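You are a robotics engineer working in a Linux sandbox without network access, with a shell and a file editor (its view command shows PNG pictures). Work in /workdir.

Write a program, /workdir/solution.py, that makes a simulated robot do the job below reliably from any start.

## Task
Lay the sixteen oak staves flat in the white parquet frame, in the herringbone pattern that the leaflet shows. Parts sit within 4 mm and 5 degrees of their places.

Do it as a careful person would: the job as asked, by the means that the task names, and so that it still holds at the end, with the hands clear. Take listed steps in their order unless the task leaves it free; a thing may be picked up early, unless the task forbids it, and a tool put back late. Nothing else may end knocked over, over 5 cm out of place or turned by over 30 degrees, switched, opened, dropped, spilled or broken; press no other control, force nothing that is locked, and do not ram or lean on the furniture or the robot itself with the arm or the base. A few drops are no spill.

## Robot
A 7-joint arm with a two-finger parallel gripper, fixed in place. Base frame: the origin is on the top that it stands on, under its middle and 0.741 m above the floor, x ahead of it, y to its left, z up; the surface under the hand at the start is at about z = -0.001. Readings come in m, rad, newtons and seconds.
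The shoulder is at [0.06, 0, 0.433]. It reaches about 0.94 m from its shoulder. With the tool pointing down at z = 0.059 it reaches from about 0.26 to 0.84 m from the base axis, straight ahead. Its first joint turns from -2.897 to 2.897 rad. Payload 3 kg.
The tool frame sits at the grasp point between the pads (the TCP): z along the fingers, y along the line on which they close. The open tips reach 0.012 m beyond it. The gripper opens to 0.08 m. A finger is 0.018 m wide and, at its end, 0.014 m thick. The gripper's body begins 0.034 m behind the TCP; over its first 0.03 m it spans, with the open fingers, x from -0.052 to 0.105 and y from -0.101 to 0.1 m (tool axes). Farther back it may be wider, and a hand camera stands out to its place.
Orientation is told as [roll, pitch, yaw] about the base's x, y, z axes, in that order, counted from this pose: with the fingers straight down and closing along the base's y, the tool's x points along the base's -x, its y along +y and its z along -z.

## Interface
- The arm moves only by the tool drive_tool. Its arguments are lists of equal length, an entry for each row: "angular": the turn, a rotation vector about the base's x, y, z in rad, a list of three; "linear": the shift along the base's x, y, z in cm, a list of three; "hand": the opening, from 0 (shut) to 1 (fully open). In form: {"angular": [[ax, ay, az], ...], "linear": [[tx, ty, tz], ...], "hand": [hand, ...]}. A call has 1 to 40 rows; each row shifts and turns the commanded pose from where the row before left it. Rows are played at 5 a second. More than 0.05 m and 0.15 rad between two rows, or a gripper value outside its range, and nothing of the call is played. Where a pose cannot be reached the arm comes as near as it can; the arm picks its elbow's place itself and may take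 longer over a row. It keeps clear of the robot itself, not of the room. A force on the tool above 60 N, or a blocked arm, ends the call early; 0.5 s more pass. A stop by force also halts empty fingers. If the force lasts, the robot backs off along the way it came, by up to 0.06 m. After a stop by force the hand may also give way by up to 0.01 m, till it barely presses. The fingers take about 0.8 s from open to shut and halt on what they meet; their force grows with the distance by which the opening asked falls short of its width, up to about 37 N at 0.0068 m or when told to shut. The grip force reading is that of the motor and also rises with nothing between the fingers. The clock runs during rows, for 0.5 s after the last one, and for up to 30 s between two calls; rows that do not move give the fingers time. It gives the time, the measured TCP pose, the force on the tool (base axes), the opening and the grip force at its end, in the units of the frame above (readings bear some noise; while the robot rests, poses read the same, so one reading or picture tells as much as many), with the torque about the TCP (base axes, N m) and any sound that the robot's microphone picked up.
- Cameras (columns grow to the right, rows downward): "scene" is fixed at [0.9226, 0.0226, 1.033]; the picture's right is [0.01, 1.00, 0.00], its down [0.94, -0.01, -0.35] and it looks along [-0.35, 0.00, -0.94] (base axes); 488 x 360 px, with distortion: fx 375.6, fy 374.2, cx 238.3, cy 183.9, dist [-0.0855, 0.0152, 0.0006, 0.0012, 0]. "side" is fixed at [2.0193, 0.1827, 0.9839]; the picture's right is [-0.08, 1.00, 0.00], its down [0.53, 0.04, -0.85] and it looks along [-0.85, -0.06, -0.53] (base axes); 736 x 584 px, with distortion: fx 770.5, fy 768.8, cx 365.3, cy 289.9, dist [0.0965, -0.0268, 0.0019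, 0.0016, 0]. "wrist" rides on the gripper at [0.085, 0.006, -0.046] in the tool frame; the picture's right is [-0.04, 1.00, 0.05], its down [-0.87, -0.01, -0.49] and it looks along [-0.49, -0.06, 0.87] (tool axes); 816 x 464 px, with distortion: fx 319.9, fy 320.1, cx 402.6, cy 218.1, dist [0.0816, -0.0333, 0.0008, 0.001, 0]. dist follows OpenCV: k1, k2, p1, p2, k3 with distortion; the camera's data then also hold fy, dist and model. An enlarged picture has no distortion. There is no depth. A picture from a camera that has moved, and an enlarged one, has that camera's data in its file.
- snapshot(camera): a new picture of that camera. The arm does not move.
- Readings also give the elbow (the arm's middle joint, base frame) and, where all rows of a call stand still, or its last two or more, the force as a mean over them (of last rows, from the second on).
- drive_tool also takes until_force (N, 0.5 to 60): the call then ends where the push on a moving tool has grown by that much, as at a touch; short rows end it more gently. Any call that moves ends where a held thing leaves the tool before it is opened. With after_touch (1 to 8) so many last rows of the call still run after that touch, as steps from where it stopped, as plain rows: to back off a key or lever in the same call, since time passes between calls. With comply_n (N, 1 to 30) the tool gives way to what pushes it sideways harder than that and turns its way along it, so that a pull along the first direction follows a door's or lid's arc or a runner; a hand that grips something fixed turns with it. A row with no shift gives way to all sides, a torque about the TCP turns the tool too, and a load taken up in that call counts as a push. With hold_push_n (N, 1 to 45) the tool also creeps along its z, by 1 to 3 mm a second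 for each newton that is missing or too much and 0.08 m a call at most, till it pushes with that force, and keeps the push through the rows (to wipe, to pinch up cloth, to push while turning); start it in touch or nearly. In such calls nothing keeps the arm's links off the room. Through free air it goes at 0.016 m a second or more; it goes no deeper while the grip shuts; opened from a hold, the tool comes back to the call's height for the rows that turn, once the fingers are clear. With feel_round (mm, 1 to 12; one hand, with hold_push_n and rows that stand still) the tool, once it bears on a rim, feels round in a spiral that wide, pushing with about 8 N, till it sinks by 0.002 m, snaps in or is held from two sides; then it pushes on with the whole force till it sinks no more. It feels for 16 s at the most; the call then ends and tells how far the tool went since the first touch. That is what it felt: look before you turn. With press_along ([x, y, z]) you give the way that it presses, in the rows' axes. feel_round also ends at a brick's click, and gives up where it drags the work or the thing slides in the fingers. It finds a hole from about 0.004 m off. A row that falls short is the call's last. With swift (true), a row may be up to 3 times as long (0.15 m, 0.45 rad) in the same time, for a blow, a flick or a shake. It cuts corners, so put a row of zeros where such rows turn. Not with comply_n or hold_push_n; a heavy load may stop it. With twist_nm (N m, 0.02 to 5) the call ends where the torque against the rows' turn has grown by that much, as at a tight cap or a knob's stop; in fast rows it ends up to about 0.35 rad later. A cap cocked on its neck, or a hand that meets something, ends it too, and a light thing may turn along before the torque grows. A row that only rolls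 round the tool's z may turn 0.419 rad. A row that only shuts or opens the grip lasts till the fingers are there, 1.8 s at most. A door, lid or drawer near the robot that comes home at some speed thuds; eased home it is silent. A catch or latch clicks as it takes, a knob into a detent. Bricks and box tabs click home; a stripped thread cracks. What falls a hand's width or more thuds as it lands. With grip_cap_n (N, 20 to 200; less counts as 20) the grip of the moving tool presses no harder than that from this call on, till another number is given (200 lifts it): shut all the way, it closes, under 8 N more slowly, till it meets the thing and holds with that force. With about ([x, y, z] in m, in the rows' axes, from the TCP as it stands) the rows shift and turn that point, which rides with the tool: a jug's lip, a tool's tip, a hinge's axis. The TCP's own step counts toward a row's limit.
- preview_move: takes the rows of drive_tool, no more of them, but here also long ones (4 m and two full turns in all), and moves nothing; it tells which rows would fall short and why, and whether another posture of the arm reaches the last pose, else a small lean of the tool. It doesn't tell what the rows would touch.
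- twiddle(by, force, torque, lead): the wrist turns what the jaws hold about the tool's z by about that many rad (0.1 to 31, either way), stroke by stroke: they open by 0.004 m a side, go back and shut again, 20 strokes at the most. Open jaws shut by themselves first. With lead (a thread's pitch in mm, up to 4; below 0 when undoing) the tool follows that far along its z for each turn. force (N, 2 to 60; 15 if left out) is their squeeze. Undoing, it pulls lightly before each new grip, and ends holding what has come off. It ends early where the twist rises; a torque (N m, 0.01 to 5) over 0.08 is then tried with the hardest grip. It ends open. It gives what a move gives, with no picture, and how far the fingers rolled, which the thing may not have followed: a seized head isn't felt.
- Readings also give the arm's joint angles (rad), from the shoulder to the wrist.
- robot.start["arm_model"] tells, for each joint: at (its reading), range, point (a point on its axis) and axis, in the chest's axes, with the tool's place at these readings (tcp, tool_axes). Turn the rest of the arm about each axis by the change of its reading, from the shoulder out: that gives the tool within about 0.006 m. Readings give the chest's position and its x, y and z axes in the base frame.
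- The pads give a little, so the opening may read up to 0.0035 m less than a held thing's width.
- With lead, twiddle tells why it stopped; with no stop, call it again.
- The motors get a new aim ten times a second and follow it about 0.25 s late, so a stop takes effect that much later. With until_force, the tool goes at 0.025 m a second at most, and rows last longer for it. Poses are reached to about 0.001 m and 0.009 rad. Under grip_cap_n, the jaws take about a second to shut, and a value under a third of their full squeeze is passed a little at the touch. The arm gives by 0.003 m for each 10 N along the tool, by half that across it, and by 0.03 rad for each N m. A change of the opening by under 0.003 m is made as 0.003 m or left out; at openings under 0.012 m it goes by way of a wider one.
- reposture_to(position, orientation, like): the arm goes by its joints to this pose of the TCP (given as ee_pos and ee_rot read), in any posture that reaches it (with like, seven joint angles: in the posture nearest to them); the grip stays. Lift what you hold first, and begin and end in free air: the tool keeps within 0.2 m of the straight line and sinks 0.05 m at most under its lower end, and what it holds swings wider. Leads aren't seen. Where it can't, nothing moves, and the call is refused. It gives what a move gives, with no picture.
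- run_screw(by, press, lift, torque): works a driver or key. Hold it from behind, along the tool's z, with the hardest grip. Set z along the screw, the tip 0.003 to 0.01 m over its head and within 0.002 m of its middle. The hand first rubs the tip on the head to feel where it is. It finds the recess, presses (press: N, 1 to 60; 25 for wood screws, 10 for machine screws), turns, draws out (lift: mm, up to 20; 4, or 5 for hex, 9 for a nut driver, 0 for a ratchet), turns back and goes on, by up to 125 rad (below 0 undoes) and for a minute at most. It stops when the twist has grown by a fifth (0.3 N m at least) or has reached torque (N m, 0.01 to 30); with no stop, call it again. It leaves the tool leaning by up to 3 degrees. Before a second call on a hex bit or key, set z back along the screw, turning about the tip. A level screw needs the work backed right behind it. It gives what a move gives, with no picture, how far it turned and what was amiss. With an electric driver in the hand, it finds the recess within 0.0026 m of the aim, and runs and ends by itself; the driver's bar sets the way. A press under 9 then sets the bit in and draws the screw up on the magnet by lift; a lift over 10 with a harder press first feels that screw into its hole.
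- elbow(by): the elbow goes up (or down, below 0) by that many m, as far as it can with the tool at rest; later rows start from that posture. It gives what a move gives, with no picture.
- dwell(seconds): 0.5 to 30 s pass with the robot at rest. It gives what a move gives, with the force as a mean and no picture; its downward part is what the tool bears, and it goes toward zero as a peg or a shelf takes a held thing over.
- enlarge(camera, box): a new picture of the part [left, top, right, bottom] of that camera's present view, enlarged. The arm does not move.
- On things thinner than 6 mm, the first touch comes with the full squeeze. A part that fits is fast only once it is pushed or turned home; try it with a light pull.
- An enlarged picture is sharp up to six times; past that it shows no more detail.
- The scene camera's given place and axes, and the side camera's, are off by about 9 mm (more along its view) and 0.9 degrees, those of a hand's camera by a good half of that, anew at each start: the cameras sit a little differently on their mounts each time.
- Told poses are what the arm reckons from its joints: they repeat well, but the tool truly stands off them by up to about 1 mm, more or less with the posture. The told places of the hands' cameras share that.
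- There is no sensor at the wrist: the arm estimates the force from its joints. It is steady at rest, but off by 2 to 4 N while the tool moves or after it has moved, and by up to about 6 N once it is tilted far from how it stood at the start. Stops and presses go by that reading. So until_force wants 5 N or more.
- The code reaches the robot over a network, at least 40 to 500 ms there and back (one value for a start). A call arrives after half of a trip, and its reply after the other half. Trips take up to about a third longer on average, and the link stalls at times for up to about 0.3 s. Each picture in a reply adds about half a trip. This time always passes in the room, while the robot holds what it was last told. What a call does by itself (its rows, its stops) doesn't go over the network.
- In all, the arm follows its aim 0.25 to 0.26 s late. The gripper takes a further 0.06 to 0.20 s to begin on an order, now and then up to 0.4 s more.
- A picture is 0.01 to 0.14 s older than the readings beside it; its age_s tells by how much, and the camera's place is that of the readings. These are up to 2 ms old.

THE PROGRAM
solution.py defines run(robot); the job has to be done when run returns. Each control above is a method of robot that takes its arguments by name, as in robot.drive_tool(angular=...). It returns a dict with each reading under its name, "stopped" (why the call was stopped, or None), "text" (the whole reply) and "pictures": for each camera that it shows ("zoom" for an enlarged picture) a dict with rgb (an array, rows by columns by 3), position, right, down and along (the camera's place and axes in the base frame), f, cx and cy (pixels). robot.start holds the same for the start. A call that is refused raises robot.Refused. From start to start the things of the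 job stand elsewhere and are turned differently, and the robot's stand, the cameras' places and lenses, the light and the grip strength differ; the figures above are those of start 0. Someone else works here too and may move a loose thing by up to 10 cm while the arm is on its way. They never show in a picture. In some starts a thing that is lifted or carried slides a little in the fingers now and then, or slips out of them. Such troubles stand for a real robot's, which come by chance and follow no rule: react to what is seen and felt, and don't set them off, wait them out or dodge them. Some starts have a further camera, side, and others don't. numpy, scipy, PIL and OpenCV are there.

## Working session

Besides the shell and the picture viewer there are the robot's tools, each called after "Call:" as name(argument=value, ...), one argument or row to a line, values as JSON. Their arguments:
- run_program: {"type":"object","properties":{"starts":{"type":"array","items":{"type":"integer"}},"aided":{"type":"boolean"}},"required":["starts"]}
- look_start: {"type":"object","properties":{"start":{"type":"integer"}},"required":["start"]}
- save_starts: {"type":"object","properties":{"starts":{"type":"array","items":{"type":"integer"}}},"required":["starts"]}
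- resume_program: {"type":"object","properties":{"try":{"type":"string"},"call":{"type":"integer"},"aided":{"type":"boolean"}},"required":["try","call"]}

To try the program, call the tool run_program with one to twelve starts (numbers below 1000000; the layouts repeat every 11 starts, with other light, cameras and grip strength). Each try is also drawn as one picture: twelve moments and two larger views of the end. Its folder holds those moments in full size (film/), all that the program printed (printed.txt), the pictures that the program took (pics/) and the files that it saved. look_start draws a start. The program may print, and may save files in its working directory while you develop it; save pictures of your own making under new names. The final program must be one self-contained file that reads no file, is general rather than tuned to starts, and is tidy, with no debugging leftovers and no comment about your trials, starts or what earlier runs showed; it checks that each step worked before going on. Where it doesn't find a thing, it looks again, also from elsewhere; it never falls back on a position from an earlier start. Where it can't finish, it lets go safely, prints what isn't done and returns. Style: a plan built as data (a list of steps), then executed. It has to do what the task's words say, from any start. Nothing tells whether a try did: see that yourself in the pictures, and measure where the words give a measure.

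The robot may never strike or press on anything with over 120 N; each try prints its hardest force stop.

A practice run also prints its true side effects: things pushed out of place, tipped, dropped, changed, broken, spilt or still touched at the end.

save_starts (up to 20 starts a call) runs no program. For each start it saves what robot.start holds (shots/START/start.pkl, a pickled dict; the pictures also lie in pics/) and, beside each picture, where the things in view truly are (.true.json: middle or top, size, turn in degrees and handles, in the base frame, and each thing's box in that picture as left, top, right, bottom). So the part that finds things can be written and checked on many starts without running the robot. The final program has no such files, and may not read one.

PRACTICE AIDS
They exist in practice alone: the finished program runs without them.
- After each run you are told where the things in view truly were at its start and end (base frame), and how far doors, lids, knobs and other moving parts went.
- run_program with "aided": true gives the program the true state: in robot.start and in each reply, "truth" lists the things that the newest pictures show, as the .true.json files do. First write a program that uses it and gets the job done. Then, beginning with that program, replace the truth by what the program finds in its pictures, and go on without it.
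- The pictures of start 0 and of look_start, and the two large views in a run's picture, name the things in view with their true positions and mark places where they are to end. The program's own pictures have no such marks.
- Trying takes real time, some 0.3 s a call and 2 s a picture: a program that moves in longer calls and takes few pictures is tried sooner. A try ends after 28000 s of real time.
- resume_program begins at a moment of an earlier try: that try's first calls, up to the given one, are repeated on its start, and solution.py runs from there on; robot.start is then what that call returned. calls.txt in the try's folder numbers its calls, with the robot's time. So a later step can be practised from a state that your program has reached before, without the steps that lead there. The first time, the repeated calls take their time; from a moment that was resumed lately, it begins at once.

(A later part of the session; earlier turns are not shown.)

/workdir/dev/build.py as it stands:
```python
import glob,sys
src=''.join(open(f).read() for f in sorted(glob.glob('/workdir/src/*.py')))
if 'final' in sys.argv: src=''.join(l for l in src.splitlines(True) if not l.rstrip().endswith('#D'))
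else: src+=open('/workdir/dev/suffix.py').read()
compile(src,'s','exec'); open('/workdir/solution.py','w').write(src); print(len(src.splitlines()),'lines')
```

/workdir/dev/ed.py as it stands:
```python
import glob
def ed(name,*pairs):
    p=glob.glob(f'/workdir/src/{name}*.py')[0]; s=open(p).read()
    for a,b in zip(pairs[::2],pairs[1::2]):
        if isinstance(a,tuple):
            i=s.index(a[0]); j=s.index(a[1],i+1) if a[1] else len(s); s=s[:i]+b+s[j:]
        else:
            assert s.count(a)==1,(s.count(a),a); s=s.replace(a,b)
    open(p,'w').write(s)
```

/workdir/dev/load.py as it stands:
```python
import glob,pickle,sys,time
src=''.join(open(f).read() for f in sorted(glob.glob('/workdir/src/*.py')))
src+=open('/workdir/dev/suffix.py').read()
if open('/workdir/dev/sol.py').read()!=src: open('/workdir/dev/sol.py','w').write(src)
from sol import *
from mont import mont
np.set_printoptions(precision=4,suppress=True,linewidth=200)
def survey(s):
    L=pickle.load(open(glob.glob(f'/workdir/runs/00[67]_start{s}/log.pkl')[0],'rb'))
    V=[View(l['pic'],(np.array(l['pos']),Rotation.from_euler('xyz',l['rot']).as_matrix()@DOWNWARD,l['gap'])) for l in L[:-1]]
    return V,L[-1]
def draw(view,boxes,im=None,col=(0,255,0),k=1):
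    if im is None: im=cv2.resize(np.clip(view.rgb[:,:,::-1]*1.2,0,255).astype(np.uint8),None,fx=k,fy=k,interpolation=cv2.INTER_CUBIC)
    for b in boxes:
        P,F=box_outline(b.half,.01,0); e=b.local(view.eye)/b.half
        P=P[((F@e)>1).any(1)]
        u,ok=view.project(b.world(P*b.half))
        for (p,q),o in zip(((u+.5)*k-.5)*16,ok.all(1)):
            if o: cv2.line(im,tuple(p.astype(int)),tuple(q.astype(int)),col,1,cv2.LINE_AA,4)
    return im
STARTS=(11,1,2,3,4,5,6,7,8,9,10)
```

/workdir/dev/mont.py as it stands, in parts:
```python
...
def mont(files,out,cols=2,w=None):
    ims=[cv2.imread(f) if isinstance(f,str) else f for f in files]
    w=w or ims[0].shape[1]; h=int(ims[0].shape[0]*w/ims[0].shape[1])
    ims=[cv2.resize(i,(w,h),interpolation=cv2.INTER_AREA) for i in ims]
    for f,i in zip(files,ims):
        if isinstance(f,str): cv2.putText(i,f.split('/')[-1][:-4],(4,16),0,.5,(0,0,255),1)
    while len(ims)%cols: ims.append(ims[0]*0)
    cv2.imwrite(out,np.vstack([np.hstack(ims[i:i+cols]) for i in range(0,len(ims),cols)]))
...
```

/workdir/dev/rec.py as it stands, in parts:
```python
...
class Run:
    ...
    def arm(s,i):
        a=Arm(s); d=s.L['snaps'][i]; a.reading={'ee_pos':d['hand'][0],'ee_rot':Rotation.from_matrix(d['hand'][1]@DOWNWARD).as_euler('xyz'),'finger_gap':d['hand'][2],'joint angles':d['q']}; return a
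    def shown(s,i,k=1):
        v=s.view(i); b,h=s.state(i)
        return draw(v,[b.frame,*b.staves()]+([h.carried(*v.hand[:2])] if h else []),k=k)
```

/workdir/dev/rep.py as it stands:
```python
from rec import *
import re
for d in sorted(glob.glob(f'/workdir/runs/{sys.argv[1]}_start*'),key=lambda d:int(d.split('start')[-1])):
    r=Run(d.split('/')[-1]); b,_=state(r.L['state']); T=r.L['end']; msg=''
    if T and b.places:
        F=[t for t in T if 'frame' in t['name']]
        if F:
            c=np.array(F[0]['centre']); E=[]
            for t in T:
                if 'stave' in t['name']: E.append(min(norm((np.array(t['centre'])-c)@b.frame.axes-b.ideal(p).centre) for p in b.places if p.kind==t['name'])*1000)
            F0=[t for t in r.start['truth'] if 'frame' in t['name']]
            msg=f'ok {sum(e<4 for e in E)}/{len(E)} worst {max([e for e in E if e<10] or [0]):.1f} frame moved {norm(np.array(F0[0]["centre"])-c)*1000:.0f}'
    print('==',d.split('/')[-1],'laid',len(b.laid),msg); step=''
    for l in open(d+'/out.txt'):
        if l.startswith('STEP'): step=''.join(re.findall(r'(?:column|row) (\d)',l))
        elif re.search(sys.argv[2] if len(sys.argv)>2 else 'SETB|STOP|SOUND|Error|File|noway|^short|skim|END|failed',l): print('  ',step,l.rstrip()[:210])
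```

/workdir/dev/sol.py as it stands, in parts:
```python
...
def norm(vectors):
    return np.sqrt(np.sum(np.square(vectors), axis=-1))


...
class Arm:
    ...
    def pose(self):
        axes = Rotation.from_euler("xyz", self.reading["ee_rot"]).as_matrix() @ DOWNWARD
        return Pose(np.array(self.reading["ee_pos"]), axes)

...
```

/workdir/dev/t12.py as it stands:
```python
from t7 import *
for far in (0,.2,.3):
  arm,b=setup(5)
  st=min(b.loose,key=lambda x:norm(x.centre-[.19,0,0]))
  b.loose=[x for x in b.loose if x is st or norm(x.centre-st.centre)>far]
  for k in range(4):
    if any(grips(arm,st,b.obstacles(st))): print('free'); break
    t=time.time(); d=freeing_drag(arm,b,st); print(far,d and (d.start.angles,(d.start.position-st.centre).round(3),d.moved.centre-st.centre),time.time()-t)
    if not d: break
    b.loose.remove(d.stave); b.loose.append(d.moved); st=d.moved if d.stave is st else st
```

```bash
cd /workdir/dev && export OMP_NUM_THREADS=1 && python3 - <<'E'
from ed import ed
ed('f_','''            if len(kept) < 30 and sum(norm((values - other)[:3]) < 0.3 for _, other in kept) < 2 \\
''','''            alike = [other for _, other in kept if norm((values - other)[:3]) < 0.3]
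            if len(alike) < 5 and all(norm((values - other)[3:]) > 0.004 for other in alike) \\
''','''                kept.append((worth, values))
''','''                kept.append((worth, values))
                if len(kept) == 50:
                    break
''','kept * 30]','kept * 25]')
E
python3 t12.py; cd ..; python3 dev/build.py
```

```text
0 None 17.8427677154541
0.2 (array([-2.9604, -0.0734, -0.6526]), array([0.022, 0.006, 0.03 ]), array([ 0.017 , -0.0638, -0.    ])) 17.494405508041382
0.2 (array([-0.6165, -0.7965,  0.444 ]), array([0.012, 0.005, 0.03 ]), array([ 0.0097, -0.0362, -0.    ])) 19.79861879348755
0.2 None 20.412585258483887
0.3 (array([-3.0061, -0.0623, -0.6514]), array([0.022, 0.008, 0.03 ]), array([-0.0003, -0.22  , -0.    ])) 15.155279874801636
free
2155 lines
```

Call:
run_program(
  starts=[0,2,5,6,7,9],
  aided=true,
)

```text
start 0: the program ran to its end; ended at 746 s after 361 calls; force stops 0; side effects: none; picture: runs/014_start0/film.png
truly, at the start (base frame, m): parquet frame middle [0.51, 0.067, 0.01], turned 50.0 degrees; short pale stave middle [0.293, -0.107, 0.01], turned 131.0 degrees; square pale stave middle [0.223, -0.038, 0.01], turned 132.0 degrees; long dark stave middle [0.57, 0.234, 0.01], turned 142.0 degrees; long dark stave middle [0.802, 0.146, 0.01], turned 136.0 degrees; long dark stave middle [0.844, 0.215, 0.01], turned 155.0 degrees; short dark stave middle [0.39, -0.211, 0.01], turned -55.0 degrees; square dark stave middle [0.582, 0.4, 0.01], turned 144.0 degrees; square pale stave middle [0.171, -0.076, 0.01], turned 137.0 degrees; short pale stave middle [0.232, -0.161, 0.01], turned 99.0 degrees; long pale stave middle [0.448, -0.182, 0.01], turned 110.0 degrees; long pale stave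 middle [0.696, 0.253, 0.01], turned -30.0 degrees; long pale stave middle [0.724, 0.122, 0.01], turned -68.0 degrees; long pale stave middle [0.334, -0.013, 0.01], turned 127.0 degrees; square dark stave middle [0.657, 0.457, 0.01], turned 154.0 degrees; short dark stave middle [0.701, 0.338, 0.01], turned 148.0 degrees
truly, at the end (base frame, m): parquet frame middle [0.534, 0.048, 0.01], turned 50.0 degrees; short pale stave middle [0.302, -0.089, 0.01], turned 139.0 degrees; square pale stave middle [0.223, -0.038, 0.01], turned 132.0 degrees; long dark stave middle [0.57, 0.234, 0.01], turned 142.0 degrees; long dark stave middle [0.802, 0.146, 0.01], turned 136.0 degrees; long dark stave middle [0.844, 0.215, 0.01], turned 155.0 degrees; short dark stave middle [0.39, -0.211, 0.01], turned -55.0 degrees; square dark stave middle [0.582, 0.4, 0.01], turned 144.0 degrees; square pale stave middle [0.171, -0.076, 0.01], turned 137.0 degrees; short pale stave middle [0.232, -0.161, 0.01], turned 99.0 degrees; long pale stave middle [0.448, -0.182, 0.01], turned 110.0 degrees; long pale stave middle [0.696, 0.253, 0.01], turned -30.0 degrees; long pale stave middle [0.724, 0.122, 0.01], turned -68.0 degrees; long pale stave middle [0.334, -0.013, 0.01], turned 127.0 degrees; square dark stave middle [0.657, 0.457, 0.01], turned 154.0 degrees; short dark stave middle [0.701, 0.338, 0.01], turned 148.0 degrees
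While trying to lay the short pale stave at column 1, row 6: the short pale stave does not go into its slot.
While trying to lay the short pale stave at column 1, row 6: the short pale stave does not go into its slot.
While trying to lay the short pale stave at column 1, row 6: the short pale stave does not go into its slot.
While trying to lay the short pale stave at column 1, row 6: the short pale stave does not go into its slot.
While trying to lay the short pale stave at column 1, row 6: the short pale stave does not go into its slot.
While trying to lay the short pale stave at column 1, row 6: the short pale stave does not go into its slot.
While trying to lay the short pale stave at column 1, row 6: the short pale stave does not go into its slot.
While trying to lay the short pale stave at column 1, row 6: the short pale stave does not go into its slot.
Not done: lay the short pale stave at column 1, row 6; lay the square pale stave at column 1, row 5; lay the long dark stave at column 1, row 2; lay the long dark stave at column 2, row 3; lay the long dark stave at column 3, row 4; lay the short dark stave at column 4, row 5; lay the square dark stave at column 5, row 6; lay the square pale stave at column 6, row 6; lay the short pale stave at column 5, row 5; lay the long pale stave at column 1, row 1; lay the long pale stave at column 4, row 4; lay the long pale stave at column 3, row 3; lay the long pale stave at column 2, row 2; lay the square dark stave at column 4, row 1; lay the short dark stave at column 5, row 1; lay the long dark stave at column 6, row 1; check the finished floor; take the hand away.
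0 of 16 staves are laid and checked.

start 2: the program ran to its end; ended at 1060 s after 518 calls; force stops 0; side effects: none; picture: runs/014_start2/film.png
truly, at the start (base frame, m): parquet frame middle [0.526, 0.134, 0.003], turned 52.0 degrees; short pale stave middle [0.328, -0.059, 0.002], turned 144.0 degrees; square pale stave middle [0.243, 0.127, 0.002], turned 159.0 degrees; long dark stave middle [0.26, -0.206, 0.002], turned 130.0 degrees; long dark stave middle [0.353, 0.029, 0.002], turned 129.0 degrees; long dark stave middle [0.743, 0.431, 0.002], turned 129.0 degrees; short dark stave middle [0.744, 0.281, 0.002], turned -26.0 degrees; square dark stave middle [0.533, 0.429, 0.002], turned 130.0 degrees; square pale stave middle [0.195, -0.113, 0.002], turned 119.0 degrees; short pale stave middle [0.273, -0.113, 0.002], turned 129.0 degrees; long pale stave middle [0.472, -0.103, 0.002], turned 153.0 degrees; long pale stave middle [0.432, -0.152, 0.002], turned 152.0 degrees; long pale stave middle [0.674, 0.381, 0.002], turned -24.0 degrees; long pale stave middle [0.699, 0.239, 0.002], turned 154.0 degrees; square dark stave middle [0.558, 0.498, 0.002], turned 127.0 degrees; short dark stave middle [0.824, 0.332, 0.002], turned 126.0 degrees
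truly, at the end (base frame, m): parquet frame middle [0.526, 0.134, 0.003], turned 52.0 degrees; short pale stave middle [0.527, 0.235, 0.014], turned -128.0 degrees; square pale stave middle [0.507, 0.277, 0.014], turned -128.0 degrees; long dark stave middle [0.464, 0.155, 0.014], turned 142.0 degrees; long dark stave middle [0.478, 0.043, 0.014], turned 142.0 degrees; long dark stave middle [0.636, 0.176, 0.014], turned 142.0 degrees; short dark stave middle [0.472, 0.199, 0.014], turned -38.0 degrees; square dark stave middle [0.618, 0.087, 0.014], turned 142.0 degrees; square pale stave middle [0.414, 0.092, 0.014], turned -128.0 degrees; short pale stave middle [0.395, 0.132, 0.014], turned 52.0 degrees; long pale stave middle [0.552, 0.138, 0.014], turned -128.0 degrees; long pale stave middle [0.56, 0.082, 0.014], turned -128.0 degrees; long pale stave middle [0.569, 0.024, 0.014], turned 52.0 degrees; long pale stave middle [0.546, 0.195, 0.014], turned -128.0 degrees; square dark stave middle [0.481, 0.243, 0.014], turned 142.0 degrees; short dark stave middle [0.627, 0.132, 0.014], turned 142.0 degrees
While trying to lay the long dark stave at column 2, row 3: the long dark stave slipped out of the fingers.
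While trying to lay the long dark stave at column 2, row 3: the long dark stave slipped out of the fingers.
While trying to lay the square pale stave at column 6, row 6: the square pale stave slipped out of the fingers.
16 of 16 staves are laid and checked.

start 5: the program ran to its end; ended at 969 s after 268 calls; force stops 0; side effects: none; picture: runs/014_start5/film.png
truly, at the start (base frame, m): parquet frame middle [0.414, -0.203, 0.004], turned 2.0 degrees; short pale stave middle [0.148, -0.239, 0.003], turned 97.0 degrees; square pale stave middle [0.184, -0.004, 0.003], turned 120.0 degrees; long dark stave middle [0.771, -0.353, 0.003], turned -91.0 degrees; long dark stave middle [0.693, -0.243, 0.003], turned 92.0 degrees; long dark stave middle [0.036, -0.389, 0.003], turned 80.0 degrees; short dark stave middle [0.045, -0.268, 0.003], turned 83.0 degrees; square dark stave middle [0.056, -0.144, 0.003], turned 80.0 degrees; square pale stave middle [0.695, -0.115, 0.003], turned 77.0 degrees; short pale stave middle [0.681, -0.37, 0.003], turned 104.0 degrees; long pale stave middle [0.228, -0.386, 0.003], turned 89.0 degrees; long pale stave middle [0.14, -0.385, 0.003], turned 76.0 degrees; long pale stave middle [0.605, -0.38, 0.003], turned -84.0 degrees; long pale stave middle [0.206, -0.205, 0.003], turned 99.0 degrees; square dark stave middle [0.776, -0.069, 0.003], turned 83.0 degrees; short dark stave middle [0.764, -0.2, 0.003], turned 81.0 degrees
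truly, at the end (base frame, m): parquet frame middle [0.414, -0.203, 0.004], turned 2.0 degrees; short pale stave middle [0.148, -0.239, 0.003], turned 97.0 degrees; square pale stave middle [0.189, -0.182, 0.003], turned 120.0 degrees; long dark stave middle [0.771, -0.353, 0.003], turned -91.0 degrees; long dark stave middle [0.31, -0.227, 0.016], turned 92.0 degrees; long dark stave middle [0.39, -0.141, 0.016], turned 92.0 degrees; short dark stave middle [0.43, -0.119, 0.016], turned 92.0 degrees; square dark stave middle [0.056, -0.144, 0.003], turned 80.0 degrees; square pale stave middle [0.308, -0.144, 0.016], turned -178.0 degrees; short pale stave middle [0.327, -0.102, 0.016], turned -178.0 degrees; long pale stave middle [0.228, -0.386, 0.003], turned 89.0 degrees; long pale stave middle [0.14, -0.385, 0.003], turned 76.0 degrees; long pale stave middle [0.605, -0.38, 0.003], turned -84.0 degrees; long pale stave middle [0.07, -0.26, 0.003], turned 92.0 degrees; square dark stave middle [0.47, -0.097, 0.016], turned 92.0 degrees; short dark stave middle [0.764, -0.2, 0.003], turned 81.0 degrees
While trying to lay the square pale stave at column 6, row 6: there is no free way for the arm.
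While trying to lay the square pale stave at column 6, row 6: there is no free way for the arm.
While trying to lay the square pale stave at column 6, row 6: there is no free way for the arm.
While trying to lay the square pale stave at column 6, row 6: there is no free way for the arm.
While trying to lay the square pale stave at column 6, row 6: there is no free way for the arm.
While trying to lay the square pale stave at column 6, row 6: there is no free way for the arm.
While trying to lay the square pale stave at column 6, row 6: there is no free way for the arm.
While trying to lay the square pale stave at column 6, row 6: there is no free way for the arm.
Not done: lay the square pale stave at column 6, row 6; lay the short pale stave at column 5, row 5; lay the long pale stave at column 1, row 1; lay the long pale stave at column 4, row 4; lay the long pale stave at column 3, row 3; lay the long pale stave at column 2, row 2; lay the square dark stave at column 4, row 1; lay the short dark stave at column 5, row 1; lay the long dark stave at column 6, row 1; check the finished floor; take the hand away.
7 of 16 staves are laid and checked.

start 6: the program ran to its end; ended at 993 s after 489 calls; force stops 0; side effects: none; picture: runs/014_start6/film.png
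truly, at the start (base frame, m): parquet frame middle [0.463, 0.108, 0.01], turned 48.0 degrees; short pale stave middle [0.309, -0.107, 0.009], turned 140.0 degrees; square pale stave middle [0.582, 0.401, 0.009], turned 166.0 degrees; long dark stave middle [0.296, 0.012, 0.009], turned -47.0 degrees; long dark stave middle [0.802, 0.195, 0.009], turned 140.0 degrees; long dark stave middle [0.391, -0.195, 0.009], turned 127.0 degrees; short dark stave middle [0.324, -0.262, 0.009], turned -39.0 degrees; square dark stave middle [0.209, 0.02, 0.009], turned 147.0 degrees; square pale stave middle [0.586, 0.49, 0.009], turned 112.0 degrees; short pale stave middle [0.253, -0.194, 0.009], turned 133.0 degrees; long pale stave middle [0.75, 0.154, 0.009], turned 134.0 degrees; long pale stave middle [0.554, 0.283, 0.009], turned -43.0 degrees; long pale stave middle [0.651, 0.295, 0.009], turned -45.0 degrees; long pale stave middle [0.437, -0.133, 0.009], turned -45.0 degrees; square dark stave middle [0.171, -0.085, 0.009], turned 131.0 degrees; short dark stave middle [0.728, 0.36, 0.009], turned 128.0 degrees
truly, at the end (base frame, m): parquet frame middle [0.463, 0.107, 0.01], turned 48.0 degrees; short pale stave middle [0.472, 0.202, 0.021], turned -132.0 degrees; square pale stave middle [0.355, 0.076, 0.021], turned 48.0 degrees; long dark stave middle [0.409, 0.078, 0.021], turned -42.0 degrees; long dark stave middle [0.411, 0.024, 0.021], turned 138.0 degrees; long dark stave middle [0.407, 0.132, 0.021], turned 138.0 degrees; short dark stave middle [0.558, 0.097, 0.021], turned -42.0 degrees; square dark stave middle [0.43, 0.214, 0.021], turned 137.0 degrees; square pale stave middle [0.457, 0.242, 0.021], turned 48.0 degrees; short pale stave middle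 [0.34, 0.115, 0.021], turned 48.0 degrees; long pale stave middle [0.495, 0.0, 0.021], turned 48.0 degrees; long pale stave middle [0.491, 0.055, 0.021], turned 48.0 degrees; long pale stave middle [0.487, 0.164, 0.021], turned -132.0 degrees; long pale stave middle [0.489, 0.109, 0.021], turned -132.0 degrees; square dark stave middle [0.547, 0.056, 0.021], turned 138.0 degrees; short dark stave middle [0.418, 0.172, 0.021], turned 138.0 degrees
16 of 16 staves are laid and checked.

start 7: the program ran to its end; ended at 1161 s after 522 calls; force stops 1, the hardest at 60 N; side effects: none; picture: runs/014_start7/film.png
truly, at the start (base frame, m): parquet frame middle [0.459, 0.179, 0.005], turned 58.0 degrees; short pale stave middle [0.28, -0.013, 0.004], turned 130.0 degrees; square pale stave middle [0.211, 0.111, 0.004], turned 149.0 degrees; long dark stave middle [0.309, 0.075, 0.004], turned 144.0 degrees; long dark stave middle [0.261, -0.192, 0.004], turned 133.0 degrees; long dark stave middle [0.693, 0.238, 0.004], turned -57.0 degrees; short dark stave middle [0.615, 0.408, 0.004], turned 157.0 degrees; square dark stave middle [0.506, 0.529, 0.004], turned 144.0 degrees; square pale stave middle [0.536, 0.473, 0.004], turned 134.0 degrees; short pale stave middle [0.283, -0.105, 0.004], turned 124.0 degrees; long pale stave middle [0.426, -0.039, 0.004], turned 129.0 degrees; long pale stave middle [0.381, -0.094, 0.004], turned 131.0 degrees; long pale stave middle [0.739, 0.341, 0.004], turned 123.0 degrees; long pale stave middle [0.788, 0.397, 0.004], turned -64.0 degrees; square dark stave middle [0.19, -0.058, 0.004], turned 140.0 degrees; short dark stave middle [0.679, 0.457, 0.004], turned 167.0 degrees
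truly, at the end (base frame, m): parquet frame middle [0.457, 0.18, 0.005], turned 58.0 degrees; short pale stave middle [0.448, 0.274, 0.015], turned 58.0 degrees; square pale stave middle [0.427, 0.31, 0.015], turned -122.0 degrees; long dark stave middle [0.421, 0.091, 0.015], turned 148.0 degrees; long dark stave middle [0.553, 0.231, 0.015], turned 148.0 degrees; long dark stave middle [0.41, 0.142, 0.015], turned -32.0 degrees; short dark stave middle [0.549, 0.187, 0.015], turned 148.0 degrees; square dark stave middle [0.407, 0.278, 0.015], turned 147.0 degrees; square pale stave middle [0.358, 0.131, 0.015], turned 58.0 degrees; short pale stave middle [0.336, 0.166, 0.015], turned 58.0 degrees; long pale stave middle [0.481, 0.186, 0.015], turned 58.0 degrees; long pale stave middle [0.47, 0.238, 0.015], turned 58.0 degrees; long pale stave middle [0.506, 0.082, 0.015], turned 58.0 degrees; long pale stave middle [0.494, 0.134, 0.015], turned -122.0 degrees; square dark stave middle [0.546, 0.145, 0.015], turned 148.0 degrees; short dark stave middle [0.402, 0.235, 0.015], turned 148.0 degrees
While trying to survey the bench: the leaflet is not to be seen.
While trying to lay the long pale stave at column 1, row 1: the arm was stopped on its way.
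While trying to lay the long pale stave at column 1, row 1: the long pale stave slipped out of the fingers.
16 of 16 staves are laid and checked.

start 9: the program ran to its end; ended at 1127 s after 469 calls; force stops 0; side effects: none; picture: runs/014_start9/film.png
truly, at the start (base frame, m): parquet frame middle [0.496, 0.107, 0.004], turned 52.0 degrees; short pale stave middle [0.325, -0.099, 0.003], turned 149.0 degrees; square pale stave middle [0.237, -0.071, 0.003], turned 141.0 degrees; long dark stave middle [0.277, 0.022, 0.003], turned 143.0 degrees; long dark stave middle [0.75, 0.243, 0.003], turned 127.0 degrees; long dark stave middle [0.712, 0.17, 0.003], turned -32.0 degrees; short dark stave middle [0.649, 0.315, 0.003], turned 121.0 degrees; square dark stave middle [0.583, 0.389, 0.003], turned 151.0 degrees; square pale stave middle [0.18, 0.023, 0.003], turned 143.0 degrees; short pale stave middle [0.248, -0.175, 0.003], turned 153.0 degrees; long pale stave middle [0.465, -0.126, 0.003], turned 143.0 degrees; long pale stave middle [0.408, -0.202, 0.003], turned 144.0 degrees; long pale stave middle [0.353, -0.276, 0.003], turned 159.0 degrees; long pale stave middle [0.831, 0.283, 0.003], turned -46.0 degrees; square dark stave middle [0.593, 0.48, 0.003], turned 154.0 degrees; short dark stave middle [0.724, 0.407, 0.003], turned 136.0 degrees
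truly, at the end (base frame, m): parquet frame middle [0.496, 0.107, 0.004], turned 52.0 degrees; short pale stave middle [0.366, 0.106, 0.015], turned -128.0 degrees; square pale stave middle [0.385, 0.066, 0.015], turned -128.0 degrees; long dark stave middle [0.606, 0.15, 0.015], turned 142.0 degrees; long dark stave middle [0.448, 0.016, 0.015], turned 142.0 degrees; long dark stave middle [0.435, 0.128, 0.015], turned -38.0 degrees; short dark stave middle [0.444, 0.172, 0.015], turned 142.0 degrees; square dark stave middle [0.453, 0.216, 0.015], turned 142.0 degrees; square pale stave middle [0.479, 0.25, 0.015], turned -128.0 degrees; short pale stave middle [0.498, 0.209, 0.015], turned -128.0 degrees; long pale stave middle [0.523, 0.11, 0.015], turned -128.0 degrees; long pale stave middle [0.517, 0.168, 0.015], turned -128.0 degrees; long pale stave middle [0.538, -0.004, 0.015], turned -128.0 degrees; long pale stave middle [0.53, 0.054, 0.015], turned -128.0 degrees; square dark stave middle [0.587, 0.06, 0.015], turned 142.0 degrees; short dark stave middle [0.596, 0.105, 0.015], turned 142.0 degrees
16 of 16 staves are laid and checked.
```

```bash
cd /workdir/dev && python3 rep.py 014 'SETB|STOP|Error|File|noway|FELL|END|failed|stray|SLIPPED|DOUBT|park'
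```

```text
== 014_start0 laid 0 ok 0/15 worst 0.0 frame moved 31
   16 SETBACK the short pale stave does not go into its slot 139 18 None
   16  park [0.299 -0.088 0.010] False
   16 SETBACK the short pale stave does not go into its slot 226 27 None
   16  park [0.302 -0.089 0.010] False
   16 SETBACK the short pale stave does not go into its slot 309 36 None
   16  park [0.301 -0.088 0.010] False
   16 SETBACK the short pale stave does not go into its slot 403 45 None
   16  park [0.302 -0.089 0.010] False
   16 SETBACK the short pale stave does not go into its slot 493 54 None
   16  park [0.302 -0.089 0.010] False
   16 SETBACK the short pale stave does not go into its slot 575 63 None
   16  park [0.302 -0.089 0.010] False
   16 SETBACK the short pale stave does not go into its slot 650 72 None
   16  park [0.301 -0.088 0.010] False
   16 SETBACK the short pale stave does not go into its slot 726 81 None
   16  park [0.301 -0.088 0.010] False
   16 END 745 41
== 014_start2 laid 16 ok 15/15 worst 2.7 frame moved 0
   23 STOP stopped in row 4: the held thing left the tool; the commanded pose is now the measured one [0.594 0.340 0.065] [0.6 0.9 -0.0 1.8 0.1 0.5 -2.0] [-1.4 0.8 -0.9]
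   23 SETBACK the long dark stave slipped out of the fingers 239 24 stopped in row 4: the held thing left the tool; the commanded pose is now the measured one
   23  stray long dark stave [0.597 0.342 0.003] 2.39 0.0183 False 0.992
   23 STOP stopped in row 4: the held thing left the tool; the commanded pose is now the measured one [0.598 0.343 0.065] [0.2 1.0 0.4 1.7 -0.6 0.6 -1.4] [-1.6 0.5 -1.0]
   23 SETBACK the long dark stave slipped out of the fingers 290 28 stopped in row 4: the held thing left the tool; the commanded pose is now the measured one
   23  stray long dark stave [0.597 0.342 0.003] 2.37 0.0108 False 0.991
   66 STOP stopped in row 4: the held thing left the tool; the commanded pose is now the measured one [0.289 0.108 0.064] [0.7 0.6 -0.3 3.0 -0.4 -0.4 -0.4] [-2.1 0.0 -0.1]
   66 SETBACK the square pale stave slipped out of the fingers 639 50 stopped in row 4: the held thing left the tool; the commanded pose is now the measured one
   66  stray square pale stave [0.292 0.105 0.002] 1.06 0.0458 False 1
    DOUBT square dark stave at column 5, row 6 0.00351
    END 1.06e+03 176
== 014_start5 laid 7 ok 6/15 worst 2.6 frame moved 0
   66  park [0.070 -0.260 0.004] False
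   66 noway [0.201 -0.197 0.158] [-0.9 -0.5 0.0] [0.8 1.3 -1.3 2.7 1.3 1.6 -0.9] [0.220 -0.200 0.035] [-1.6 -0.0 -0.0] 0 [0.027 0.008]
   66 noway [0.201 -0.197 0.158] [-0.9 -0.5 0.0] [0.8 1.3 -1.3 2.7 1.3 1.6 -0.9] [0.220 -0.200 0.035] [-1.6 -0.0 -0.0] 0 [0.027 0.008]
   66 noway [0.201 -0.197 0.208] [-0.9 -0.5 0.0] [0.9 1.3 -1.5 2.8 1.1 1.6 -0.9] [0.220 -0.200 0.035] [-1.6 -0.0 -0.0] 0 [0.027 0.008]
   66 SETBACK there is no free way for the arm 485 38 None
   66 noway [0.202 -0.197 0.158] [-1.0 -0.5 -0.0] [0.8 1.3 -1.4 2.7 1.3 1.6 -0.9] [0.220 -0.201 0.035] [-0.054 -0.026 0.017] 0 [0.027 0.008]
   66 noway [0.202 -0.197 0.158] [-1.0 -0.5 -0.0] [0.8 1.3 -1.4 2.7 1.3 1.6 -0.9] [0.220 -0.201 0.035] [-0.054 -0.026 0.017] 0 [0.027 0.008]
   66 noway [0.202 -0.197 0.208] [-1.0 -0.5 -0.0] [0.9 1.3 -1.5 2.8 1.1 1.6 -0.9] [0.220 -0.201 0.035] [-0.054 -0.026 0.017] 0 [0.027 0.008]
   66 SETBACK there is no free way for the arm 552 39 None
   66 noway [0.201 -0.197 0.158] [-1.0 -0.5 -0.0] [0.8 1.3 -1.3 2.7 1.3 1.6 -0.9] [0.221 -0.200 0.035] [-0.079 -0.033 0.010] 0 [0.027 0.008]
   66 noway [0.201 -0.197 0.158] [-1.0 -0.5 -0.0] [0.8 1.3 -1.3 2.7 1.3 1.6 -0.9] [0.221 -0.200 0.035] [-0.079 -0.033 0.010] 0 [0.027 0.008]
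   66 noway [0.201 -0.197 0.208] [-1.0 -0.5 -0.0] [0.9 1.3 -1.5 2.8 1.1 1.6 -0.9] [0.221 -0.200 0.035] [-0.079 -0.033 0.010] 0 [0.027 0.008]
   66 SETBACK there is no free way for the arm 618 40 None
   66 noway [0.201 -0.198 0.158] [-0.9 -0.5 0.0] [0.8 1.3 -1.3 2.7 1.3 1.6 -0.9] [0.220 -0.200 0.035] [-1.6 -0.0 0.0] 0 [0.027 0.008]
   66 noway [0.201 -0.198 0.158] [-0.9 -0.5 0.0] [0.8 1.3 -1.3 2.7 1.3 1.6 -0.9] [0.220 -0.200 0.035] [-1.6 -0.0 0.0] 0 [0.027 0.008]
   66 noway [0.201 -0.198 0.208] [-0.9 -0.5 0.0] [0.9 1.3 -1.5 2.8 1.1 1.6 -0.9] [0.220 -0.200 0.035] [-1.6 -0.0 0.0] 0 [0.027 0.008]
   66 SETBACK there is no free way for the arm 685 41 None
   66 noway [0.201 -0.197 0.158] [-1.0 -0.5 0.0] [0.8 1.3 -1.4 2.7 1.3 1.6 -0.9] [0.218 -0.200 0.035] [-1.6 -0.0 -0.0] 0 [0.027 0.008]
   66 noway [0.201 -0.197 0.158] [-1.0 -0.5 0.0] [0.8 1.3 -1.4 2.7 1.3 1.6 -0.9] [0.218 -0.200 0.035] [-1.6 -0.0 -0.0] 0 [0.027 0.008]
   66 noway [0.201 -0.197 0.208] [-1.0 -0.5 0.0] [0.9 1.3 -1.5 2.8 1.1 1.6 -0.9] [0.218 -0.200 0.035] [-1.6 -0.0 -0.0] 0 [0.027 0.008]
   66 SETBACK there is no free way for the arm 752 42 None
   66 noway [0.201 -0.197 0.158] [-1.0 -0.5 0.0] [0.8 1.3 -1.3 2.7 1.3 1.6 -0.9] [0.219 -0.201 0.035] [-1.5 -0.0 0.0] 0 [0.027 0.008]
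   66 noway [0.201 -0.197 0.158] [-1.0 -0.5 0.0] [0.8 1.3 -1.3 2.7 1.3 1.6 -0.9] [0.219 -0.201 0.035] [-1.5 -0.0 0.0] 0 [0.027 0.008]
   66 noway [0.201 -0.197 0.208] [-1.0 -0.5 0.0] [0.9 1.3 -1.5 2.8 1.1 1.6 -0.9] [0.219 -0.201 0.035] [-1.5 -0.0 0.0] 0 [0.027 0.008]
   66 SETBACK there is no free way for the arm 819 43 None
   66 noway [0.201 -0.197 0.158] [-1.0 -0.5 -0.0] [0.8 1.3 -1.3 2.7 1.3 1.6 -0.9] [0.219 -0.198 0.035] [-0.071 -0.039 0.011] 0 [0.027 0.008]
   66 noway [0.201 -0.197 0.158] [-1.0 -0.5 -0.0] [0.8 1.3 -1.3 2.7 1.3 1.6 -0.9] [0.219 -0.198 0.035] [-0.071 -0.039 0.011] 0 [0.027 0.008]
   66 noway [0.201 -0.198 0.208] [-1.0 -0.5 -0.0] [0.9 1.3 -1.5 2.8 1.1 1.6 -0.9] [0.219 -0.198 0.035] [-0.071 -0.039 0.011] 0 [0.027 0.008]
   66 SETBACK there is no free way for the arm 884 44 None
   66 noway [0.201 -0.197 0.158] [-1.0 -0.5 -0.0] [0.8 1.3 -1.4 2.7 1.3 1.6 -0.9] [0.220 -0.201 0.035] [-1.5 -0.0 0.0] 0 [0.027 0.008]
   66 noway [0.201 -0.197 0.158] [-1.0 -0.5 -0.0] [0.8 1.3 -1.4 2.7 1.3 1.6 -0.9] [0.220 -0.201 0.035] [-1.5 -0.0 0.0] 0 [0.027 0.008]
   66 noway [0.201 -0.197 0.208] [-1.0 -0.5 -0.0] [0.9 1.3 -1.5 2.8 1.1 1.6 -0.9] [0.220 -0.201 0.035] [-1.5 -0.0 0.0] 0 [0.027 0.008]
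   66 SETBACK there is no free way for the arm 950 45 None
   66 END 969 575
== 014_start6 laid 16 ok 15/15 worst 1.9 frame moved 1
    DOUBT square dark stave at column 4, row 1 None
    END 992 96
== 014_start7 laid 16 ok 15/15 worst 2.3 frame moved 2
    SETBACK the leaflet is not to be seen 53.1 10 None
   11 STOP stopped in row 5: the held thing left the tool; the commanded pose is now the measured one [0.658 0.252 0.062] [-0.3 1.2 0.8 1.6 -1.1 0.8 -0.8] [1.3 -0.4 -1.3]
   11 SETBACK the arm was stopped on its way 639 54 stopped in row 5: the held thing left the tool; the commanded pose is now the measured one
   11  stray long pale stave [0.703 0.291 0.004] 1.76 0.0422 False 0.942
   11 STOP stopped in row 4: the held thing left the tool; the commanded pose is now the measured one [0.703 0.292 0.063] [0.1 1.1 0.3 1.4 -0.5 0.7 -1.1] [1.1 -1.3 -1.6]
   11 SETBACK the long pale stave slipped out of the fingers 689 58 stopped in row 4: the held thing left the tool; the commanded pose is now the measured one
   11  stray long pale stave [0.708 0.290 0.004] 1.67 0.0456 False 0.994
   41 STOP stopped in row 6: the force on the tool passed its limit at 60 N (the readings are from after the stop); the commanded pose is now the measured one [0.189 -0.058 0.029] [-1.0 0.7 0.3 2.8 -1.5 0.6 -2.4] [0.
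    END 1.16e+03 137
== 014_start9 laid 16 ok 15/15 worst 1.7 frame moved 0
    END 1.12e+03 124
```

```bash
cd /workdir/dev && sed -i "s/print('  ',step,l.rstrip()\[:210\])/n[l[:30]]+=1; n[l[:30]]<3 and sum(n.values())<22 and print('  ',step,l.rstrip().replace('; the commanded pose is now the measured one','')[:190])/; s/; step=''$/; step=''; n=collections.Counter()/" rep.py; sed -n '/column 1, row 6/,/SETBACK/p' ../runs/014_start0/out.txt | cut -c1-170 | head -14;  sed -n '/column 1, row 6/,/laid/p' ../runs/011_start0/out.txt | cut -c1-170; grep -B6 -A3 "60 N" ../runs/014_start7/out.txt | cut -c1-270; grep -E "leaflet|calib" ../runs/014_start7/out.txt; grep drag ../runs/014_start5/out.txt
python3 - <<'E'
from rec import *
r=Run('014_start0'); q=Run('014_start7')
print(r.L['snaps'][13]['q'],Run('011_start0').L['snaps'][13]['q'],r.arm(13).pose.angles)
mont([r.shown(13),r.shown(17),cv2.imread(sorted(glob.glob(r.dir+'/film/*.png'))[2]),q.shown(7)],'/workdir/view/m.png',2,700)
E
```

```text
STEP lay the short pale stave at column 1, row 6 75.5 19
  pic 12
 see short pale stave [-0.290 -0.037 0.000] [-0.000 -0.000 0.231] 1 1
 grip short pale stave [0.293 -0.108 0.010] 0.0625 -0.743 [-0.189 -0.472 0.661]
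  pic 13
 see short pale stave [-0.090 0.136 -0.012] [0.011 -0.172 -0.125] 1 1
 frame [0.0 1.1 0.0] -0.159 0 7
 insert [-0.7 148.3 -185.2 0.7] h 11.1 7.36 err [0.169 0.046] [0.357 -0.288 0.060] [0.2 1.4 1.3]
  pic 14
 see short pale stave [-0.424 -0.038 -0.006] [0.126 -0.195 0.062] 1 1
 frame [0.0 0.9 0.0] -0.111 0 7
 insert [-0.7 148.3 -185.2 0.7] h 11.1 7.46 err [-0.302 -0.666] [0.063 0.126 0.122] [-0.3 0.3 1.0]
  pic 15
 see short pale stave [0.564 0.052 0.015] [0.044 -0.020 -0.161] 1 1
STEP lay the short pale stave at column 1, row 6 76.2 18
  pic 12
 see short pale stave [0.126 -0.315 -0.000] [-0.000 0.000 0.238] 1 0.308 1
 grip short pale stave [0.293 -0.107 0.009] 0.0625 -0.978 [0.9 -0.1 1.3]
  pic 13
 see short pale stave [0.053 0.263 0.552] [0.1 -1.3 -0.2] 1 0.166 1
 see short pale stave [-0.023 0.375 0.030] [0.034 -0.485 0.019] 1 0.159 1
 frame [0.000 0.073 0.000] -0.0515 4 4
 insert [-0.7 148.5 -185.4 0.7] h 0.0485 6.87 err [-0.068 -0.236] [-0.026 -0.159 0.004] [0.1 2.3 -0.9]
 home [0.634 0.038] [2.2 0.4 0.4]
  pic 14
 frame [-0.000 0.011 0.000] 0.013 8 8
 see short pale stave [0.248 -0.133 0.000] [-0.000 0.000 -0.187] 1 0.212 1
 laid [-0.2 0.9] -0.187 proud 0.574
 see long pale stave [-0.298 -0.094 0.000] [0.000 0.000 -0.516] 1 1
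 laid [-0.9 0.8] -0.516 proud -0.0846
STEP lay the square dark stave at column 4, row 1 922 109
  pic 75
 see square dark stave [-0.168 -0.391 0.000] [0.000 0.000 0.332] 0.955 1
grain square dark stave 12.2 0.286
STOP stopped in row 6: the force on the tool passed its limit at 60 N (the readings are from after the stop); the commanded pose is now the measured one [0.189 -0.058 0.029] [-1.0 0.7 0.3 2.8 -1.5 0.6 -2.4] [0.200 0.600 -0.500]
 drag square dark stave [0.189 -0.058 0.004] [0.096 -0.080 0.000] [3.2 0.5 0.0] True -0.165 [-1.4 1.4 7.2] None
  pic 76
  pic 77
calibrate 8 [0.8 5.9 -1.5 -1.6 -4.1 -11.5] [0.459 0.179 0.006] 1.01 0.936 1
calibrate 10 [0.8 5.4 -1.0 -2.0 -4.3 -10.9] [0.459 0.179 0.005] 1.01 0.935 1
leaflet [0.089 0.247 0.122] 0.164
SETBACK the leaflet is not to be seen 53.1 10 None
calibrate 8 [1.1 5.8 -1.4 -1.9 -4.6 -11.6] [0.459 0.179 0.006] 1.01 0.935 1
calibrate 10 [1.0 5.4 -1.3 -2.4 -4.7 -11.1] [0.459 0.179 0.005] 1.01 0.935 1
leaflet [0.074 0.258 0.117] 0.884
STEP read the leaflet 114 9
 drag short pale stave [0.328 -0.107 0.016] [0.002 0.006 0.000] [-0.381 -0.000 0.000] True 0.00397 [-0.7 -4.2 6.9] None
 drag short pale stave [0.330 -0.104 0.016] [0.001 0.003 -0.000] [-0.369 -0.000 0.000] True 0.00372 [-0.2 -1.8 5.0] None
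 drag square pale stave [0.185 -0.005 0.004] [0.005 -0.176 -0.000] [-3.0 -0.1 -0.7] True -0.441 [-0.7 5.8 7.8] None
[-0.188  0.714  0.592  2.456  1.738 -0.382 -2.335] [-0.223  0.724  0.623  2.463  1.716 -0.401 -2.327] [ 0.869 -0.005  0.   ]
```

View /workdir/view/m.png

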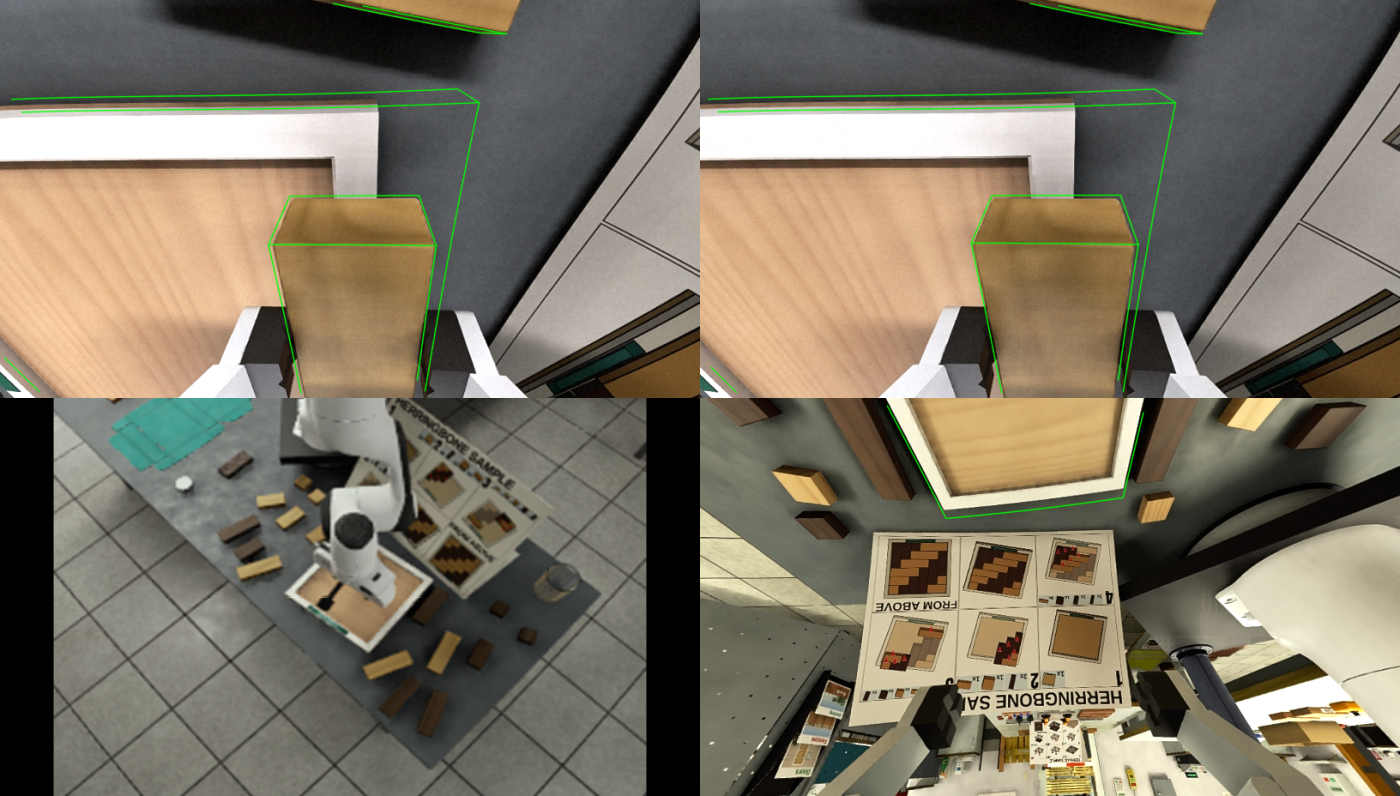

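```bash
cd /workdir && sed -n '185,290p' src/b_vision.py; sed -n '41,85p' src/c_leaflet.py; grep -E "^ frame|calib" runs/014_start0/out.txt | sed -n '1,2p;8,9p'; cat runs/014_start[25679]/out.txt | awk '/^ frame/{n=$NF;a=$(NF-1); if (a<0.8*n||n<6) printf "%s/%s ",a,n}'
```

```text
    for length, shift in zip(size, offset):
        span = int(np.ceil(length / 2 + abs(shift)))
        weights = np.clip(length / 2 + 0.5 - abs(np.arange(-span, span + 1) - shift), 0, 1)
        kernels.append(weights / weights.sum())
    return cv2.sepFilter2D(image, -1, *kernels, borderType=cv2.BORDER_CONSTANT)


# ---------------------------------------------------------------- the frame

def spot_frame(view, table=0.0):
    """Looks for a white square ring round wood: gives its merit and the frame, labelled side unknown."""
    step = 0.004
    grid = plane_grid(np.array([0.35, 0.0, table + FRAME_HIGH]), np.eye(3), (0.6, 0.85), step)
    rgb = view.colours(grid)
    shown = view.project(grid)[1]
    if not shown.any():
        return 0.0, None
    warm = np.clip((warmth(rgb) - np.median(warmth(rgb)[shown])) / 0.3, 0, 1)
    layers = np.dstack([np.log(rgb.min(axis=2) + 10), warm * shown]).astype(np.float32)
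    best = 0.0, None
    for yaw in np.radians(np.arange(0, 90, 3)):
        image, back = turned_image(layers, yaw)
        white, wood = image[..., 0], window_mean(image[..., 1], (0.19 / step,) * 2)
        bars = [window_mean(white, size) for size in ((2, 0.2 / step), (0.2 / step, 2))]
        ridges = [np.clip(bar - np.maximum(np.roll(bar, 4, axis), np.roll(bar, -4, axis)), 0, 0.6)
                  for bar, axis in zip(bars, (1, 0))]
        for radius in range(28, 37):
            ring = sum(np.sqrt(np.roll(ridge, side * radius, axis))
                       for ridge, axis in zip(ridges, (1, 0)) for side in (-1, 1))
            _, merit, _, pixel = cv2.minMaxLoc(ring * wood / 4)
            if merit > best[0]:
                x, y = grid[0, 0, :2] + step * (back @ [*pixel, 1])
                best = merit, frame_box(x, y, table, yaw, 4 * radius * step / (FRAME_OUTER + FRAME_INNER))
    return best


def face_label(frame, views):
    """Turns the frame's axes so that the green label lies on its -y side."""
    strip = np.array([[x, -0.945, 1] for x in np.linspace(-0.35, 0.35, 25)]) * frame.half
    options = [frame.nudged([0, 0, 0, 0, 0, k * np.pi / 2]) for k in range(4)]

    def greenness(option):
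        points = option.world(strip)
        rgb = np.concatenate([view.colours(points)[view.shows(points)] for view in views])
        return np.log((rgb[:, 1] + 6) / (rgb[:, 0] + 6)).mean() if len(rgb) else -1.0

    return max(options, key=greenness)


def rim_pieces(frame, view, covers=()):
    """The pieces of the rim's outer top edge that the view shows against what lies behind it."""
    pieces, faces = box_outline(frame.half, 0.012, 0.003)
    middles = pieces.mean(axis=1)
    on_label = (middles[:, 1] < -0.99) & (abs(middles[:, 0]) < 0.52)
    outward = faces.sum(axis=1) * [1, 1, 0]
    from_within = outward @ (frame.local(view.eye) / frame.half) < 1
    keep = (middles[:, 2] > 0.99) & ~on_label & from_within
    return pieces[keep & view.shows(frame.world(middles * frame.half), covers)]


def fit_frame(frame, views, spread, reaches, covers=()):
    """Refines x, y, z, yaw and scale of the frame; gives it and how many rim pieces agree, of how many."""
    def moved(values):
        return replace(frame.nudged([*values[:3], 0, 0, values[3]]), half=frame.half * (1 + values[4]))

    def pieces_of(values, _):
        chosen = [(view, rim_pieces(moved(values), view, covers)) for view in views]
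        return lambda trial: [(view, moved(trial).world(pieces * moved(trial).half))
                              for view, pieces in chosen if len(pieces)]

    values, agree = fit_edges(np.zeros(5), spread, pieces_of, reaches, frame.world([0, 0, frame.half[2]]))
    return moved(values), int(agree.sum()), len(agree)


def calibrate_mount(frame, views, mount, floor=None):
    """Finds the hand camera's true seat together with the frame; `floor` is its floor's height by touch."""
    def frame_of(values):
        x, y, level, yaw, scale = values[6:]
        return frame_box(x, y, level - FRAME_FLOOR * scale, yaw, scale)

    def pieces_of(values, _):
        chosen = []
        for view in views:
            view.remount(values[:6])
            chosen.append((view, rim_pieces(frame_of(values), view, [box.grown(0.004) for box in view.fingers])))

        def model(trial):
            box = frame_of(trial)
            for view in views:
                view.remount(trial[:6])
            return [(view, box.world(pieces * box.half)) for view, pieces in chosen if len(pieces)]

        return model

    scale = scale_of(frame)
    level = frame.bottom + FRAME_FLOOR * scale if floor is None else floor
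    spread = [0.005] * 3 + [0.01] * 3 + [0.05, 0.05, 0.01 if floor is None else 0.00002, 0.2, 0.1]
    values, agree = fit_edges([*mount, *frame.centre[:2], level, frame.yaw, scale], spread, pieces_of,
                              (0.016, 0.012, 0.006, 0.003, 0.002, 0.002), frame.world([0, 0, frame.half[2]]))
    return values[:6], frame_of(values), share(agree)



def find_leaflet(frame, front, others):
    """The sheet that leans behind the frame, and the share of its outline that the views confirm."""
    def likeness(y, yaw, blur):
        sheet = sheet_box(frame, 0, y, yaw, 0.3)
        grid = plane_grid(sheet.centre, sheet.axes, sheet.half, 0.004)
        (first, seen), *rest = [(cv2.GaussianBlur(np.log(view.colours(grid)[..., 2] + 10), (0, 0), blur),
                                 view.project(grid)[1]) for view in (front, *others)]
        return sum(np.corrcoef(first[seen & shown], image[seen & shown])[0, 1]
                   for image, shown in rest if (seen & shown).mean() > 0.1)

    y, yaw = max(itertools.product(np.arange(0.14, 0.34, 0.015), np.arange(-0.32, 0.33, 0.08)),
                 key=lambda guess: likeness(*guess, 3))
    y, yaw = max(itertools.product(y + np.arange(-3, 4) * 0.004, yaw + np.arange(-3, 4) * 0.02),
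                 key=lambda guess: likeness(*guess, 1))
    border, faces = box_outline(sheet_box(frame, 0, y, yaw, 0.42).half, 0.02, 0.0)
    border = border[faces.sum(axis=1)[:, 2] > 0]

    def outline_merit(guess):
        sheet = sheet_box(frame, guess[0], y, yaw, guess[1])
        return sum(front.edge_merit(sheet.world(border * sheet.half), blur).mean() for blur in (2, 4))

    x, width = max(itertools.product(np.arange(-0.14, 0.14, 0.003), np.arange(0.37, 0.47, 0.004)), key=outline_merit)

    def pieces_of(values, _):
        sheet = sheet_box(frame, *values)
        chosen = [(view, border[view.shows(sheet.world(border.mean(axis=1) * sheet.half), [frame])])
                  for view in (front, *others)]

        def model(trial):
            box = sheet_box(frame, *trial)
            return [(view, box.world(pieces * box.half)) for view, pieces in chosen if len(pieces)]

        return model

    values, agree = fit_edges([x, y, yaw, width, SHEET_LEAN], [0.008, 0.006, 0.03, 0.01, 0.005], pieces_of,
                              (0.016, 0.012, 0.003, 0.002), sheet_box(frame, x, y, yaw, width).centre)
    return sheet_box(frame, *values), share(agree)


def drawing_box(sheet):
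    width = 2 * sheet.half[0]
    return Box(sheet.world(DRAWING_AT * width), sheet.axes, np.array([1, 1, 0]) * DRAWING_SIDE * width / 2)


calibrate 9 [-1.7 5.1 8.1 -4.7 -1.1 1.5] [0.510 0.067 0.012] 0.866 0.922 0.993
calibrate 11 [-1.5 4.6 8.9 -5.4 -1.5 1.7] [0.510 0.067 0.011] 0.866 0.923 0.938
 frame [1.5 -2.6 0.1] -0.0797 107 144
 frame [0.001 0.619 0.003] -0.0551 0 7
5/5 3/3 2/2 2/2 2/2 3/3 5/5 3/3 3/3 3/3 5/5 3/3 1/1 4/4 4/4 4/4 3/3 5/5 4/4 3/3 3/3 3/3 
```

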